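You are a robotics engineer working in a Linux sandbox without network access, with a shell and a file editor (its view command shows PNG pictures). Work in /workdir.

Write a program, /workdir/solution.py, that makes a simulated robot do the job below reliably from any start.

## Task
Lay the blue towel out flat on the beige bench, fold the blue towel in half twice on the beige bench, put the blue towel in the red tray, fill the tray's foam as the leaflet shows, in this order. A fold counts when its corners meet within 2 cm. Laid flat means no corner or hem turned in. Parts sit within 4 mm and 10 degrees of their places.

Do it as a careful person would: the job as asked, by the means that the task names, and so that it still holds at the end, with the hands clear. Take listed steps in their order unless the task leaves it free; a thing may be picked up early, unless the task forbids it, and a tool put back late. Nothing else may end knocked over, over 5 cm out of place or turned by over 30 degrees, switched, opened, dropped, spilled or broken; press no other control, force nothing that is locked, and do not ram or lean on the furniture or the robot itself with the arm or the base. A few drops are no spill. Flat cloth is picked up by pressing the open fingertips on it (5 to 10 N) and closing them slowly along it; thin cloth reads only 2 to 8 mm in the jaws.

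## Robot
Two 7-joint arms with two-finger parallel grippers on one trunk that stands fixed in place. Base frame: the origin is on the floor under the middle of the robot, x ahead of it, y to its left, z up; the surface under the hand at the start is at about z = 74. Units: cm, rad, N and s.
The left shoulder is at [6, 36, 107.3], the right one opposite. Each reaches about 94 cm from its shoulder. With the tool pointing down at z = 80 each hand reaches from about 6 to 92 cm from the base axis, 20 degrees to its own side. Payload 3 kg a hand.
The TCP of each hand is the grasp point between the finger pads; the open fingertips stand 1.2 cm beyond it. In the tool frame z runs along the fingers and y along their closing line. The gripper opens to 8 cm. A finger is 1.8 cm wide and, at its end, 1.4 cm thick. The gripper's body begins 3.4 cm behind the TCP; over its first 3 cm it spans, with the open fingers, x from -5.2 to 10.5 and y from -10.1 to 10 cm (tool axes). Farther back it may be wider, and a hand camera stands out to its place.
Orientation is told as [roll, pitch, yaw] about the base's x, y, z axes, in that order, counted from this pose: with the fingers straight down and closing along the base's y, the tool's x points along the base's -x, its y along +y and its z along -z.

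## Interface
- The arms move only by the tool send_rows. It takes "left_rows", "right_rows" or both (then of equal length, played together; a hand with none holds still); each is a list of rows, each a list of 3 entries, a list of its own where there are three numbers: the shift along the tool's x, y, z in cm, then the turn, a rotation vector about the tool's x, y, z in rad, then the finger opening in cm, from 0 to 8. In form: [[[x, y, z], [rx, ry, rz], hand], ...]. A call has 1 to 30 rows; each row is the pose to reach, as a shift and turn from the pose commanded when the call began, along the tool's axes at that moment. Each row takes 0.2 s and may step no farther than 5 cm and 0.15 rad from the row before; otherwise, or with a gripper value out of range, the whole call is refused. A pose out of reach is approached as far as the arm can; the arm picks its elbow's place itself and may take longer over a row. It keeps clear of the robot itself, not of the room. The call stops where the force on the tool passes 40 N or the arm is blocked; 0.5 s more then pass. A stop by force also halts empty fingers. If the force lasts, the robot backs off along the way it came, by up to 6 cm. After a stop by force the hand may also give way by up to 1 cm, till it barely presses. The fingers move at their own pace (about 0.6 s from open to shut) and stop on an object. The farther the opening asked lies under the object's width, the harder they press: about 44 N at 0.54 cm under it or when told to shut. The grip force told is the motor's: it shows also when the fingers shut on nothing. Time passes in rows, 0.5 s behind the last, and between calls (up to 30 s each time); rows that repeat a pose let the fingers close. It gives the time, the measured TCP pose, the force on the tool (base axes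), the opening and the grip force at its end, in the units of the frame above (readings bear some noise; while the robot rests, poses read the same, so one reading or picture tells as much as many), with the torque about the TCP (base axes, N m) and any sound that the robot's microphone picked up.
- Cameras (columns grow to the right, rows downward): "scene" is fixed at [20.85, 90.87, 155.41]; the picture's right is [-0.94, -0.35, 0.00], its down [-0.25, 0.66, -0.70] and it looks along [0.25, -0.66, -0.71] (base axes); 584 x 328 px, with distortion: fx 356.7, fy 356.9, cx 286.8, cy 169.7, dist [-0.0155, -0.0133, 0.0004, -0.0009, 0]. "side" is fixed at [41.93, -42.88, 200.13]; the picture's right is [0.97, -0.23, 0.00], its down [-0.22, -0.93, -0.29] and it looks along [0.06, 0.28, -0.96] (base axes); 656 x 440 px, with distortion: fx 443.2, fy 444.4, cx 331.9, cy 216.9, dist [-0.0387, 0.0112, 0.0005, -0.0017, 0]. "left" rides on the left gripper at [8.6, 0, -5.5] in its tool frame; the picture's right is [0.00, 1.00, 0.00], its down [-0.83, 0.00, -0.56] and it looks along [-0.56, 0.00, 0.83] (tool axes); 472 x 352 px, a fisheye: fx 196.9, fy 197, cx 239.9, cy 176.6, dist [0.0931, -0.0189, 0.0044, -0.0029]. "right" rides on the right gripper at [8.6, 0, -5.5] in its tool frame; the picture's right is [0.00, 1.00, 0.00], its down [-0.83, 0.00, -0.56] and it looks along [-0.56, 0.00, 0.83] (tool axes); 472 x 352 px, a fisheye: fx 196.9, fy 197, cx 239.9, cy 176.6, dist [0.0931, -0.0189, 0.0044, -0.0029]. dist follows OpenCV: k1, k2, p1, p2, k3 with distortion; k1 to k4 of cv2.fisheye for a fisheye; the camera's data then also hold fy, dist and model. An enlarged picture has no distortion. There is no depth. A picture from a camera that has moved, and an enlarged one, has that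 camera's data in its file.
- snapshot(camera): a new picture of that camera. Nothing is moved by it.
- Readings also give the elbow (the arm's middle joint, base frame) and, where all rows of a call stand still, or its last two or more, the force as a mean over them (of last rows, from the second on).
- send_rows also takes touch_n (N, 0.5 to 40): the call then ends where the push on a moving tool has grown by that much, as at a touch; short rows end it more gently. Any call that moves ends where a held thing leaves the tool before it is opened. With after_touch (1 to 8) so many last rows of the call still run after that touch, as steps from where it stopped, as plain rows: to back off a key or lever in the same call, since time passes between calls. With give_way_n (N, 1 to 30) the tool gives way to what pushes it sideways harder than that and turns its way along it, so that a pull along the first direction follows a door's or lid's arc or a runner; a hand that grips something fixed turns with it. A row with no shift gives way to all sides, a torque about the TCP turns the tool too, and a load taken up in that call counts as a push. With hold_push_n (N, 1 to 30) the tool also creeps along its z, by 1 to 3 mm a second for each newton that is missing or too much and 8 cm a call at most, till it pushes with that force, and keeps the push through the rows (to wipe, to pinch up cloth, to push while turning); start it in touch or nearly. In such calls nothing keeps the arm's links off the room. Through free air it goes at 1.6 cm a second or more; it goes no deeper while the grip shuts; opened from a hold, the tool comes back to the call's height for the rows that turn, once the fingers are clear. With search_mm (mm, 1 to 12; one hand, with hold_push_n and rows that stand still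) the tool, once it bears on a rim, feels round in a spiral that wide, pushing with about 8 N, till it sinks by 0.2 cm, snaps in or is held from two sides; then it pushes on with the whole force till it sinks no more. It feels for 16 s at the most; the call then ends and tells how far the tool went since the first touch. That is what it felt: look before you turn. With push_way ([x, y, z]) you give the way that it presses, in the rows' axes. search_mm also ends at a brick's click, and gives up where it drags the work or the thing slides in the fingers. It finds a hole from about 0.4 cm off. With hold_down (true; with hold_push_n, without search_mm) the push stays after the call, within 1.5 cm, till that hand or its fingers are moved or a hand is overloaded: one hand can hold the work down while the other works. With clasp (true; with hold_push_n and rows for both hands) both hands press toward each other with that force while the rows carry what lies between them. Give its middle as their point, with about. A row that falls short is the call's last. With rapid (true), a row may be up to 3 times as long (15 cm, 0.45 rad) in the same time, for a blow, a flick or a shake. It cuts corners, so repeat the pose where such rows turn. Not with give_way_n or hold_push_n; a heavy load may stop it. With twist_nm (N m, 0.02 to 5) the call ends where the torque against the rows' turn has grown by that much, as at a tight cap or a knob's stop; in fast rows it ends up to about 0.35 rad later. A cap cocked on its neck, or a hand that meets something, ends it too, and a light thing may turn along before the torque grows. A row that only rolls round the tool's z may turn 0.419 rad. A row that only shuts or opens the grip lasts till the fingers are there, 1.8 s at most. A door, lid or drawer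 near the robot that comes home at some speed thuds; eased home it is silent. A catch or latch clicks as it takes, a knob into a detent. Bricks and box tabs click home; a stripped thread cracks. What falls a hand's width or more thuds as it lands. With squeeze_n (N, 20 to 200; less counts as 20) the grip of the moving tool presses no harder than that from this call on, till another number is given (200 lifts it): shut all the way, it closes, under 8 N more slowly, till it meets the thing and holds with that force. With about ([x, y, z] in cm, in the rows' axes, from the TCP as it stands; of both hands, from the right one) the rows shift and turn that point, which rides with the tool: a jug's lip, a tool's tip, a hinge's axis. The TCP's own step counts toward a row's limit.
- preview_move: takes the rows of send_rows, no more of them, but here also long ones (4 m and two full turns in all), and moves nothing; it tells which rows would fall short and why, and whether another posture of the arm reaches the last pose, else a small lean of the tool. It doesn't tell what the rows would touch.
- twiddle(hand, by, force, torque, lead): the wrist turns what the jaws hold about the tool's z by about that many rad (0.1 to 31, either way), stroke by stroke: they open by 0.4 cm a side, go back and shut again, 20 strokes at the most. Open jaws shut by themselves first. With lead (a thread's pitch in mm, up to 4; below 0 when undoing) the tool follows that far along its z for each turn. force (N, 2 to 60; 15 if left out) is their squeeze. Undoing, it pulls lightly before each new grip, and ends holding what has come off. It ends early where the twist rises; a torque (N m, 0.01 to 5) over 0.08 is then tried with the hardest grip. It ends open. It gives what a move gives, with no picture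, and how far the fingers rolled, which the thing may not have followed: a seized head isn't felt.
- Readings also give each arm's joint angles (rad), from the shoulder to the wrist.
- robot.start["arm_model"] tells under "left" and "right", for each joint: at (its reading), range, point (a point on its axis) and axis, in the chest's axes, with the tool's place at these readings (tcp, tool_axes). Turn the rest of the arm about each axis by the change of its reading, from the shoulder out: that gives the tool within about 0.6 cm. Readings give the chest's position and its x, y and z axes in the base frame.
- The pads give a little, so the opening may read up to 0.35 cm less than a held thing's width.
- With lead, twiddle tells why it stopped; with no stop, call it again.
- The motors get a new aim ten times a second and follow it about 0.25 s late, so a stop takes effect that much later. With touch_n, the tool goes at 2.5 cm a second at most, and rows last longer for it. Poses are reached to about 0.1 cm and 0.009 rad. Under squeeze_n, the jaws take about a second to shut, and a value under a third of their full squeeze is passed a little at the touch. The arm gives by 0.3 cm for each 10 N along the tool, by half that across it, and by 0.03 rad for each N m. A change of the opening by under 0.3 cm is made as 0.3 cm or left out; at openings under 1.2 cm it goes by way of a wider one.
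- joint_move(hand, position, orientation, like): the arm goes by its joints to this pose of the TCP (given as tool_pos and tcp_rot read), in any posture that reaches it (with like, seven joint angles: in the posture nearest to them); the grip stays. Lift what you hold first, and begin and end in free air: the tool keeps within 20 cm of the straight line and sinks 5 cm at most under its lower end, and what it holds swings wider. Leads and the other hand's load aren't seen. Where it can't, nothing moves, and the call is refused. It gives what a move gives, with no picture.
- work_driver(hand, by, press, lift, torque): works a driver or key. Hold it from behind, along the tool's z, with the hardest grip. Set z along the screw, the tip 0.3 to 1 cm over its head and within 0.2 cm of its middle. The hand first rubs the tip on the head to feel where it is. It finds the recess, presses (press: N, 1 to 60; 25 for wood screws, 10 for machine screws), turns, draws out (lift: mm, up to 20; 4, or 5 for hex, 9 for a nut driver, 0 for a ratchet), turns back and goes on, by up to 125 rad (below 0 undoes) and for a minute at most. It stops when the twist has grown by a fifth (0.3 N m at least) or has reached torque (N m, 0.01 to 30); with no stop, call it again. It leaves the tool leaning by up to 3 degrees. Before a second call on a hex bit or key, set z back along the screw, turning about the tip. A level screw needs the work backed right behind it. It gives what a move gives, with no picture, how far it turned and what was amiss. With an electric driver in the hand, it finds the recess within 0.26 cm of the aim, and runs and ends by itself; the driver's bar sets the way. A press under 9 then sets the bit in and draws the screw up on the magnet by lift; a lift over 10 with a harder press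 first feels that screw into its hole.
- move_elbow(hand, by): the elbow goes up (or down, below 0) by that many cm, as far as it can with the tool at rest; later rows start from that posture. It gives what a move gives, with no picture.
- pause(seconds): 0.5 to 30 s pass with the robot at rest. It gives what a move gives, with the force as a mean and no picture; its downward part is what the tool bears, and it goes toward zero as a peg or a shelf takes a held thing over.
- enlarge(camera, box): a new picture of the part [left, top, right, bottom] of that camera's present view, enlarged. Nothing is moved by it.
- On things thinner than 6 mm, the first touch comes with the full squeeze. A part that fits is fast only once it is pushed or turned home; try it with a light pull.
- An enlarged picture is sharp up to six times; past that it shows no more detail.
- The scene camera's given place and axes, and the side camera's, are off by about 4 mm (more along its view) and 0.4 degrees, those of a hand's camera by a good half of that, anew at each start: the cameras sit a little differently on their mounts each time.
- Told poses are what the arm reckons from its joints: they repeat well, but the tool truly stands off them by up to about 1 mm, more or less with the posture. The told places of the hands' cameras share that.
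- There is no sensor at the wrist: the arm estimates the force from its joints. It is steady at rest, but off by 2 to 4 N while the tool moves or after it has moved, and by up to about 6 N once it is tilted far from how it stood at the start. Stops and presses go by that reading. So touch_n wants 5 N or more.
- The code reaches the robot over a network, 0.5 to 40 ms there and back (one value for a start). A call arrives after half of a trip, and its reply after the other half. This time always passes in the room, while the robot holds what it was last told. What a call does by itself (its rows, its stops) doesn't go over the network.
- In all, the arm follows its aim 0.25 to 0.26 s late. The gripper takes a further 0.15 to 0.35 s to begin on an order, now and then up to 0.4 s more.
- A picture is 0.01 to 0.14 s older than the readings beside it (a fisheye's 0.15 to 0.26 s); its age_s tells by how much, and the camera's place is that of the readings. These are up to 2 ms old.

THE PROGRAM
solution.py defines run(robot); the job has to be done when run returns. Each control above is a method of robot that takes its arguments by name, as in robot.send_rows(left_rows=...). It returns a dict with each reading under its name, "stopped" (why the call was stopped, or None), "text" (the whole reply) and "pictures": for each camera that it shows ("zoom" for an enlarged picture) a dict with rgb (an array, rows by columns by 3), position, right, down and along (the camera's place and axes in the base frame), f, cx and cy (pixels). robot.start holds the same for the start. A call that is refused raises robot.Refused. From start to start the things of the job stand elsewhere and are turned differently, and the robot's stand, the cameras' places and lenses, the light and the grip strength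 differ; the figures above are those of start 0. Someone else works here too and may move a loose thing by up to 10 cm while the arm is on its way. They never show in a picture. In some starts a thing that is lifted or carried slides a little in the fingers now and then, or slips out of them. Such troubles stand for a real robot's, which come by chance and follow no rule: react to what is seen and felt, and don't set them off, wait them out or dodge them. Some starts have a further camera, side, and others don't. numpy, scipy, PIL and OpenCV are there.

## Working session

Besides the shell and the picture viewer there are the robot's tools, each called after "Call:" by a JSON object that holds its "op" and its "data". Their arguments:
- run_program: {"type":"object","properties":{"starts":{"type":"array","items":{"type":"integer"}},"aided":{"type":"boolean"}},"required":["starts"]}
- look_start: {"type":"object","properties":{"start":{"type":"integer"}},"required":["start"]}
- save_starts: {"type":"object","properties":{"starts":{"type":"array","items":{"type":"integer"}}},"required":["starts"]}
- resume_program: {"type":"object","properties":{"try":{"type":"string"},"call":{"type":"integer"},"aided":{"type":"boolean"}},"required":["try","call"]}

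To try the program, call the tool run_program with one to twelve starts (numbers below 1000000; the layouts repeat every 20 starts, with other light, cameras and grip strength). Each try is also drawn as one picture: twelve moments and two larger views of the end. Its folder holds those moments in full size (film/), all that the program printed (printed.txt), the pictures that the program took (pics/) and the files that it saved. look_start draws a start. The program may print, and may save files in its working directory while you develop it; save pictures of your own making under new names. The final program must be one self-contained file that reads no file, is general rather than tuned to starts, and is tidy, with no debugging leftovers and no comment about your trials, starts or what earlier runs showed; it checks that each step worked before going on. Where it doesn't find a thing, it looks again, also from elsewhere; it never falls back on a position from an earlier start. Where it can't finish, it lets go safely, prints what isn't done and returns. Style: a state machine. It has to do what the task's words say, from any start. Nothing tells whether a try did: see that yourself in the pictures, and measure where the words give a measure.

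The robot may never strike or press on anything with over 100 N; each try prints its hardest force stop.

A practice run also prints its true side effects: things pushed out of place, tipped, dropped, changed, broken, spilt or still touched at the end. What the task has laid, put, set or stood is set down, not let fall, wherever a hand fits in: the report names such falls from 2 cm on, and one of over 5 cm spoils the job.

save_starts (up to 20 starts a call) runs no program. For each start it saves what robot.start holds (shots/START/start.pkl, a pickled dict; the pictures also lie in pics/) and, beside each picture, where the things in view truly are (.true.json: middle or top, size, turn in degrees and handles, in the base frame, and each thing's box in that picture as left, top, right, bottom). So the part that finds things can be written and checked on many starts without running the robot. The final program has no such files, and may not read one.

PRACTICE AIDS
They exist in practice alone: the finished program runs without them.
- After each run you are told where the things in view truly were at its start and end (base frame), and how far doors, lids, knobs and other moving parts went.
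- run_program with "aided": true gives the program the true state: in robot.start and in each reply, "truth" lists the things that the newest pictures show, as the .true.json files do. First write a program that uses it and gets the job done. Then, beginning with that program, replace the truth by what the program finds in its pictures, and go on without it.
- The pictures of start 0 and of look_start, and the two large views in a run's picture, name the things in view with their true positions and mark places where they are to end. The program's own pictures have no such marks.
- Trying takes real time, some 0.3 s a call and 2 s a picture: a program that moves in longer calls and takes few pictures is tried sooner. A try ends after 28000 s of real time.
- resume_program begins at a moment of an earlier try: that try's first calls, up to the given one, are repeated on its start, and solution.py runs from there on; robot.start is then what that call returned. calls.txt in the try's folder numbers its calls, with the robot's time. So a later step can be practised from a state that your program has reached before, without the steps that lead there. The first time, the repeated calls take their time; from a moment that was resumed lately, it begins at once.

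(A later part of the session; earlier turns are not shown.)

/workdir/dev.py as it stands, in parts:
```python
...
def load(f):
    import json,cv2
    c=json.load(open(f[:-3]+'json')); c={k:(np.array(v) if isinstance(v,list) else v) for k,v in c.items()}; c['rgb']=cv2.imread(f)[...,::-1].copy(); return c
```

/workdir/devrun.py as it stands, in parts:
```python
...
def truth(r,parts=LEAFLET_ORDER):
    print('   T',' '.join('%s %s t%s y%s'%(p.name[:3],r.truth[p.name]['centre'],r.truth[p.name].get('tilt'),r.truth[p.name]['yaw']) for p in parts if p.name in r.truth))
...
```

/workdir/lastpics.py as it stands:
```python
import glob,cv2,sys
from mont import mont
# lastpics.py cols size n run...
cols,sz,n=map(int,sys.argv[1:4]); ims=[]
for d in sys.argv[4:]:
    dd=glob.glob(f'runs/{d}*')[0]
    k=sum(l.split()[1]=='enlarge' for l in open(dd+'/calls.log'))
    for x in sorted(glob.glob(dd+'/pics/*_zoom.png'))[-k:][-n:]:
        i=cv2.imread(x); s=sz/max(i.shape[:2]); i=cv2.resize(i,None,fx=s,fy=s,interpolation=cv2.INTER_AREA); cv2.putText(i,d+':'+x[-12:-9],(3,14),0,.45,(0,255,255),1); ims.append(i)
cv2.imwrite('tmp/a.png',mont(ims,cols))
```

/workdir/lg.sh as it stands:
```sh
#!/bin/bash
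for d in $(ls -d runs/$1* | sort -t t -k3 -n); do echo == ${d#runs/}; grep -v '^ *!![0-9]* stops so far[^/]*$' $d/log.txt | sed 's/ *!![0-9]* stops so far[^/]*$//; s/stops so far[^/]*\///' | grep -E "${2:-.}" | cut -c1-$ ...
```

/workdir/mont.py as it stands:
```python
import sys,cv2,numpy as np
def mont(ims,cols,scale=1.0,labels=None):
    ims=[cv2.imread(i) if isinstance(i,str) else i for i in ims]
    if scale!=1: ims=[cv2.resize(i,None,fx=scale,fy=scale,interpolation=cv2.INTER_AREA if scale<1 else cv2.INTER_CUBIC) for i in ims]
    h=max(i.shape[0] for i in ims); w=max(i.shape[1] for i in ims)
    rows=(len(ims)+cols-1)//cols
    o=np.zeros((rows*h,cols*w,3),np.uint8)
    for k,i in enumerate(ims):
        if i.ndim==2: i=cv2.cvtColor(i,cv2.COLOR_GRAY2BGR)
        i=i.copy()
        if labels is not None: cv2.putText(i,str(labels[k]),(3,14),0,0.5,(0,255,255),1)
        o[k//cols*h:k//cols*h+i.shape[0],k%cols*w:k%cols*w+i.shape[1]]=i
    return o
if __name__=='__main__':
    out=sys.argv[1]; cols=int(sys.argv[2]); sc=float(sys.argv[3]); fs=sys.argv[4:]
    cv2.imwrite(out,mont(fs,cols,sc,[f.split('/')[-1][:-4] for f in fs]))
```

Call:
{"op": "resume_program", "data": {"try": "075_start270", "call": 145, "aided": true}}

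```text
start 270: the program ran to its end; ended at 312 s after 41 calls; force stops 0; side effects: none; picture: runs/088_start270/film.png
truly, at the start (base frame, cm): blue towel middle [62.6, -7.1, 75.8], its own corners [[65.7, -6.0, 74.1], [69.7, -16.0, 75.9], [61.3, -21.1, 74.1], [57.3, 2.1, 74.1]], 33% lying open; beige bench top [59.7, -2.0, 74.0], turned -90.0 degrees; red tray top [63.0, -34.0, 74.4], turned -90.0 degrees; grease tin middle [61.6, 17.4, 75.8], turned 83.0 degrees; oil bottle middle [43.5, 39.9, 78.3], turned -13.0 degrees; threadlock bottle middle [55.3, 16.6, 77.5], turned 59.0 degrees; bit case middle [47.2, 30.5, 76.1], turned -4.0 degrees; earplug case middle [59.7, 24.6, 76.0], turned 114.0 degrees; air coupling middle [37.8, 43.7, 76.1], turned -85.0 degrees; leaflet middle [75.8, 32.1, 88.3], turned -90.0 degrees; red tray middle [56.5, -34.0, 75.5], turned -90.0 degrees
truly, at the end (base frame, cm): blue towel middle [56.6, -40.5, 74.8], its own corners [[64.1, -33.9, 76.3], [64.2, -32.3, 74.5], [64.2, -32.2, 74.6], [64.6, -32.4, 75.8]], 26% lying open; beige bench top [59.7, -2.0, 74.0], turned -90.0 degrees; red tray top [57.0, -41.4, 74.4], turned -92.0 degrees; grease tin middle [41.2, 23.1, 75.8], turned 93.0 degrees; oil bottle middle [43.5, 39.9, 78.3], turned -13.0 degrees; threadlock bottle middle [57.1, 35.1, 77.5], turned 82.0 degrees; bit case middle [47.2, 30.5, 76.1], turned -4.0 degrees; earplug case middle [59.7, 24.6, 76.0], turned 114.0 degrees; air coupling middle [37.8, 43.7, 76.1], turned -85.0 degrees; red tray middle [50.5, -41.2, 75.5], turned -92.0 degrees; leaflet middle [75.8, 32.1, 88.3], turned -90.0 degrees
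```

```bash
cd /workdir && ./lg.sh 088; python lastpics.py 3 420 9 088
```

```text
== 088_start270
[start] #0 t0/2 (27.3 2.5 1.8) (27.8 2.5 0.1) (27.9 2.5 0.2) (27.4 2.0 1.4) 0.27 top 1.9 MEET 0.7
  aside 5.8 0.45 2.5  press [(0.44, 10), (0.3, 10)] shut 1.28
[shut] #19 t287/122 (27.5 2.5 1.5) (27.8 2.4 0.1) (28.0 2.5 0.2) (27.4 1.9 1.5) 0.25 top 2.2 MEET 0.8
 lifted [0.84]
[lifted] #22 t290/141 (28.5 1.9 1.3) (28.6 2.0 0.1) (29.0 2.0 0.2) (28.5 1.4 1.3) 0.22 top 5.1 MEET 0.7
[[ 55.8  -9.7  78.5   1.3]
 [ 54.2 -12.   78.5   1.6]
 [ 53.8 -14.7  78.5   1.9]
 [ 54.1 -17.8  78.5   2.2]
 [ 55.  -21.1  78.9   2.5]
 [ 56.1 -24.7  80.3   2.8]
 [ 57.2 -28.3  81.3   3. ]
 [ 57.  -32.9  81.3   3. ]
 [ 56.7 -37.4  79.6   3.1]
 [ 56.5 -42.   78.5   3.1]
 [ 56.3 -46.5  77.6   3.1]] True every row is in reach
[tow0] #25 t292/160 (30.8 2.4 1.2) (30.8 2.5 0.1) (31.0 2.6 0.2) (31.0 1.9 1.3) 0.22 top 5.4 MEET 0.7
[tow1] #27 t294/174 (33.0 4.2 1.3) (32.8 4.2 0.1) (33.0 4.6 0.2) (33.2 3.9 1.3) 0.23 top 5.7 MEET 0.8
[tow2] #29 t296/188 (31.0 3.8 1.1) (30.8 4.2 0.1) (30.8 4.5 0.2) (31.3 4.2 1.3) 0.21 top 8.0 MEET 0.8
[tow3] #31 t298/202 (28.6 -2.8 1.5) (29.0 -2.3 0.1) (29.0 -2.0 0.1) (29.5 -1.8 1.2) 0.22 top 6.3 MEET 1.3
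[tow4] #33 t300/218 (28.2 -11.4 2.4) (28.2 -9.9 0.5) (28.2 -9.7 0.6) (28.6 -10.0 1.8) 0.24 top 4.2 MEET 1.7
[open] #36 t305/253 (28.1 -11.4 2.3) (28.2 -9.8 0.5) (28.2 -9.7 0.6) (28.6 -9.9 1.8) 0.26 top 2.8 MEET 1.7
[look2] #39 t312/264 (28.1 -11.4 2.3) (28.2 -9.8 0.5) (28.2 -9.7 0.6) (28.6 -9.9 1.8) 0.26 top 2.9 MEET 1.7
   neat True [17.07 17.  ] area 291 fill 1.003 gap 0.4 groove 3.0 0.0 c [ 20.13 -30.19] 0.01
[end] #39 t312/264 (28.1 -11.4 2.3) (28.2 -9.8 0.5) (28.2 -9.7 0.6) (28.6 -9.9 1.8) 0.26 top 2.9 MEET 1.7
   in tray [[13.3, 7.8, 2.3], [13.4, 9.4, 0.5], [13.4, 9.5, 0.6], [13.8, 9.3, 1.8]]
END tray [-6.  -7.2] -2.0 oil 88.38/-0.50/0 gre 56.96/-0.50/0 bit 71.03/-0.50/88 thr 78.92/-0.50/0 air 92.27/-0.50/0 ear 59.77/-0.50/26
```

View /workdir/tmp/a.png

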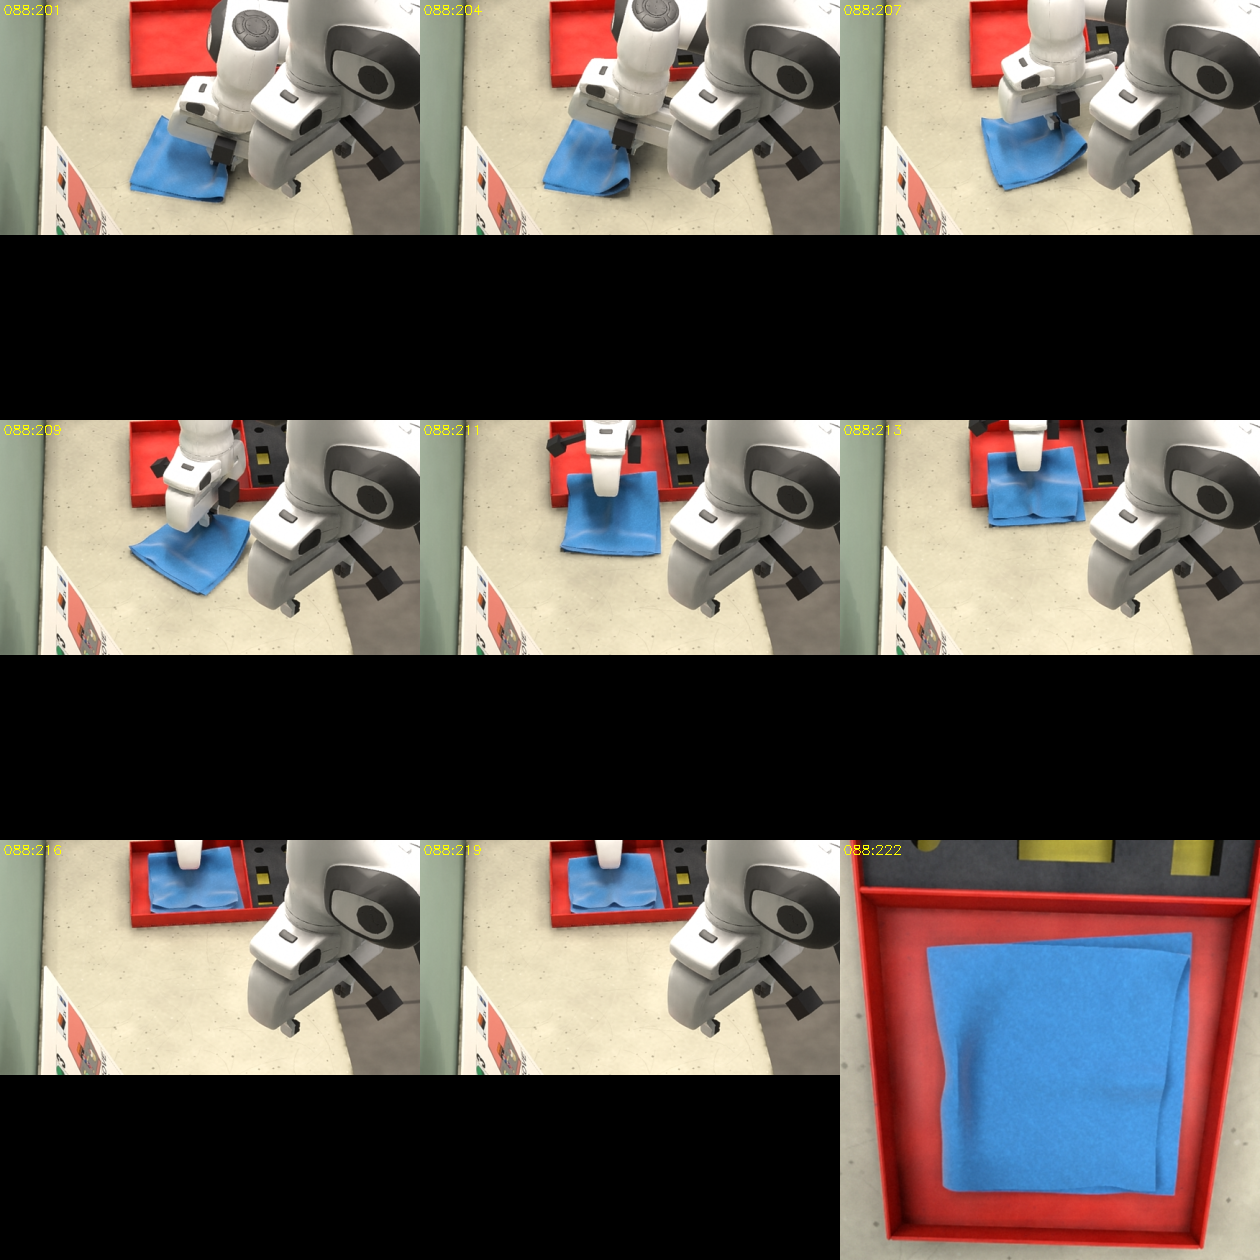

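```bash
cd /workdir && grep -E 'send_rows' runs/088_start270/calls.log | grep -o '^[0-9]* \||r[0-9].*' | paste - - | cut -c1-150 | tail -22; python - <<'EOF'
import pickle
s=pickle.load(open('shots/0/start.pkl','rb'))
for j in s['arm_model']['right']['joints'] if 'joints' in s['arm_model']['right'] else s['arm_model']['right']: print(j if isinstance(j,str) else j['range'])
T=pickle.load(open('data/truth.pkl','rb'))
print([(k,round(T[k]['red tray']['centre'][0]-T[k]['beige bench_top']['top'][0]+23.75,1),round(T[k]['beige bench_top']['top'][1]-T[k]['red tray']['centre'][1],1),T[k]['red tray']['yaw']) for k in range(20)], T[0]['beige bench_top'])
EOF
ls *.py
```

```text
6 	|r4 [49.94,-45.87,76.32] [0.0,-0.0,-0.06] w3.42 g0.1 F[-0.4,0.1,-0.2] q[-1.6,1.2,1.2,2.4,-1.6,1.0,0.8]
7 	|r2 [49.83,-45.96,76.32] [0.0,-0.0,-0.05] w0.32 g20.4 F[-0.4,-2.3,0.0] q[-1.6,1.2,1.2,2.4,-1.6,1.0,0.8]
8 	|r8 [50.5,-52.58,76.31] [0.0,-0.0,-0.03] w0.3 g21.2 F[-0.7,3.0,-0.7] q[-1.7,1.2,1.2,2.3,-1.5,1.0,0.6]
9 	|r3 [50.48,-52.67,76.32] [0.0,-0.0,-0.03] w3.0 g0.0 F[-0.6,-0.1,-1.3] q[-1.7,1.2,1.2,2.3,-1.5,1.0,0.6]
10 	|r4 [50.54,-52.62,86.97] [0.0,-0.0,-0.03] w3.0 g0.1 F[-0.6,-0.3,-1.3] q[-1.8,1.1,1.5,2.4,-1.3,1.2,0.5]
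11 	|r8 [51.34,-41.42,112.33] [-0.0,0.3,-0.0] w8.0 g0.0 F[-1.8,-1.1,-0.3] q[-1.6,0.8,1.9,2.0,-0.7,1.8,0.5]
14 	|r14 [52.09,-7.35,78.07] [-0.06,0.0,1.21] w5.1 g0.0 F[-0.2,-1.3,-0.4] q[-0.6,1.2,1.2,2.1,-1.5,1.1,0.2]
15 	|r1 [52.16,-7.41,75.96] [-0.06,0.0,1.21] w5.1 g0.1 F[0.4,-0.5,1.0] q[-0.6,1.2,1.1,2.1,-1.5,1.0,0.2]
16 	|r5 [52.09,-7.37,75.41] [-0.05,0.0,1.22] w5.1 g0.1 F[-2.7,-3.6,9.7] q[-0.6,1.2,1.1,2.1,-1.5,1.0,0.2]
17 	|r20 [53.83,-7.93,75.58] [-0.18,-0.0,1.21] w1.28 g20.1 F[-6.9,-1.1,9.0] q[-0.6,1.2,1.1,2.1,-1.6,1.0,0.3]
18 	20 
|r1 [53.84,-7.92,75.57] [-0.18,-0.0,1.21] w1.28 g19.8 F[-7.6,-0.9,9.5] q[-0.6,1.2,1.1,2.1,-1.6,1.0,0.3]	21 
|r5 [56.76,-9.1,78.45] [-0.19,0.0,1.21] w0.84 g21.4 F[-0.3,0.2,-0.8] q[-0.6,1.1,1.1,2.1,-1.5,1.0,0.2]	24 
|r8 [53.83,-14.81,78.45] [0.0,-0.0,1.86] w0.83 g20.8 F[-0.2,-1.0,-0.9] q[-0.8,1.2,1.2,2.2,-1.4,1.1,-0.6]	26 
|r6 [55.08,-21.19,78.83] [-0.0,-0.0,2.5] w0.82 g20.8 F[-0.9,-0.7,-1.1] q[-1.0,1.2,1.2,2.2,-1.4,1.1,-1.4]	28 
|r6 [57.3,-28.39,81.33] [0.0,0.0,2.98] w0.79 g19.9 F[-0.2,0.4,-1.8] q[-1.1,1.2,1.3,2.2,-1.4,1.1,-2.0]	30 
|r6 [56.75,-37.46,79.56] [-0.0,0.0,3.05] w0.79 g19.7 F[-0.9,0.6,0.0] q[-1.3,1.2,1.2,2.2,-1.4,1.1,-2.2]	32 
|r6 [56.35,-46.62,77.55] [0.0,0.0,3.08] w0.79 g20.0 F[-1.6,0.6,-0.2] q[-1.5,1.2,1.2,2.2,-1.4,1.0,-2.4]	34 
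|r4 [56.4,-46.59,76.72] [0.0,0.0,3.08] w0.79 g19.7 F[0.0,-2.3,4.7] q[-1.4,1.2,1.2,2.2,-1.5,1.0,-2.4]	35 
|r9 [56.24,-48.28,76.52] [0.0,0.0,3.08] w3.4 g0.0 F[-1.3,-0.8,0.0] q[-1.5,1.2,1.2,2.2,-1.5,1.0,-2.5]	37 
|r6 [54.95,-55.38,94.01] [0.0,0.0,3.08] w3.4 g0.0 F[-0.7,0.1,-0.7] q[-1.8,1.0,1.6,2.2,-1.1,1.3,-2.7]	38 
|r23 [61.22,-41.39,97.27] [-0.0,0.3,0.0] w8.0 g0.0 F[-0.8,-1.0,-0.3] q[-1.0,0.6,1.1,1.9,-0.5,1.3,0.2]	
at
range
point
axis
slides
tcp
tool_axes
[(0, 20.5, 32.0, -90.0), (1, 20.5, 32.0, -90.0), (2, 20.5, 32.0, -90.0), (3, 20.5, 32.0, -90.0), (4, 20.5, 32.0, -90.0), (5, 20.5, 32.0, -90.0), (6, 20.5, 32.0, -90.0), (7, 20.5, 32.0, -90.0), (8, 20.5, 32.0, -90.0), (9, 20.5, 32.0, -90.0), (10, 20.5, 32.0, -90.0), (11, 20.5, 32.0, -90.0), (12, 20.5, 32.0, -90.0), (13, 20.5, 32.0, -90.0), (14, 20.5, 32.0, -90.0), (15, 20.5, 32.0, -90.0), (16, 20.5, 32.0, -90.0), (17, 20.5, 32.0, -90.0), (18, 20.5, 32.0, -90.0), (19, 20.5, 32.0, -90.0)] {'name': 'beige bench', 'top': [59.7, -2.0, 74.0], 'size': [118.0, 47.5], 'yaw': -90.0}
build.py
core.py
dev.py
devrun.py
exp.py
heapshow.py
kin.py
last.py
lastpics.py
lib.py
looks.py
main.py
mont.py
pick.py
scenes.py
show.py
showlook.py
solution.py
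sub.py
t_col.py
t_corner.py
t_fall.py
t_fall2.py
t_foam.py
t_part.py
```

```bash
cd /workdir && cat kin.py | head -60; python - <<'EOF'
import pickle
s=pickle.load(open('shots/0/start.pkl','rb'))
print(s['arm_model']['right']['range'])
EOF
grep -h -E 'place \[' runs/08[5]*/log.txt runs/075*/log.txt | head -20
```

```text
import numpy as np
from scipy.spatial.transform import Rotation as Rot
class Arm:
    def __init__(s,m,chest):
        s.q0=np.array(m['at']); s.ax=np.array(m['axis']); s.ax/=np.linalg.norm(s.ax,axis=1)[:,None]; s.pt=np.array(m['point'])+chest; s.tcp=np.array(m['tcp'])+chest; s.R0=np.array(m['tool_axes']).T; s.rng=np.array(m['range'])
    def fk(s,q):
        R=np.eye(3); t=np.zeros(3); A=[];P=[]
        for a,p,M in zip(s.ax,s.pt,Rot.from_rotvec(s.ax*(q-s.q0)[:,None]).as_matrix()):
            A.append(R@a); P.append(R@p+t); t=t+R@(p-M@p); R=R@M
        p=R@s.tcp+t; A=np.array(A); P=np.array(P)
        return p,R@s.R0,np.vstack([np.cross(A,p-P).T/50,A.T]),P
    def ik(s,p,R,like,wt=np.array([1,1,2,1,2,1,.2])):
        q=np.array(like,float)
        for i in range(80):
            a,B,J,P=s.fk(q); e=np.r_[(p-a)/50,Rot.from_matrix(R@B.T).as_rotvec()]
            Ji=J.T@np.linalg.inv(J@J.T+1e-4*np.eye(6))
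            d=Ji@e+(np.eye(7)-Ji@J)@((like-q)*wt)*(.2 if i<60 else 0)
            q=np.clip(q+d*min(1,.3/np.abs(d).max()),s.rng[:,0]+.1,s.rng[:,1]-.1)
        return q,np.linalg.norm(e)*50
[[-2.86234, 2.86234], [-1.72788, 1.72788], [-2.86234, 2.86234], [0.10472, 3.03687], [-2.86234, 2.86234], [-0.57596, 3.12414], [-3.64774, 2.07694]]
  place [6.5 2.6 2.6 2.8]
  place [7.1 5.8 2.6 2. ]
  place [6.5 2.7 2.6 2.9]
  place [7.5 6.1 2.6 2.8]
  place [7.  5.8 2.6 2.8]
  place [ 9.3 10.9  2.   1.7]
  place [6.6 2.8 2.6 2.9]
  place [6.5 2.5 2.6 2.8]
  place [6.3 2.6 2.6 2.8]
```

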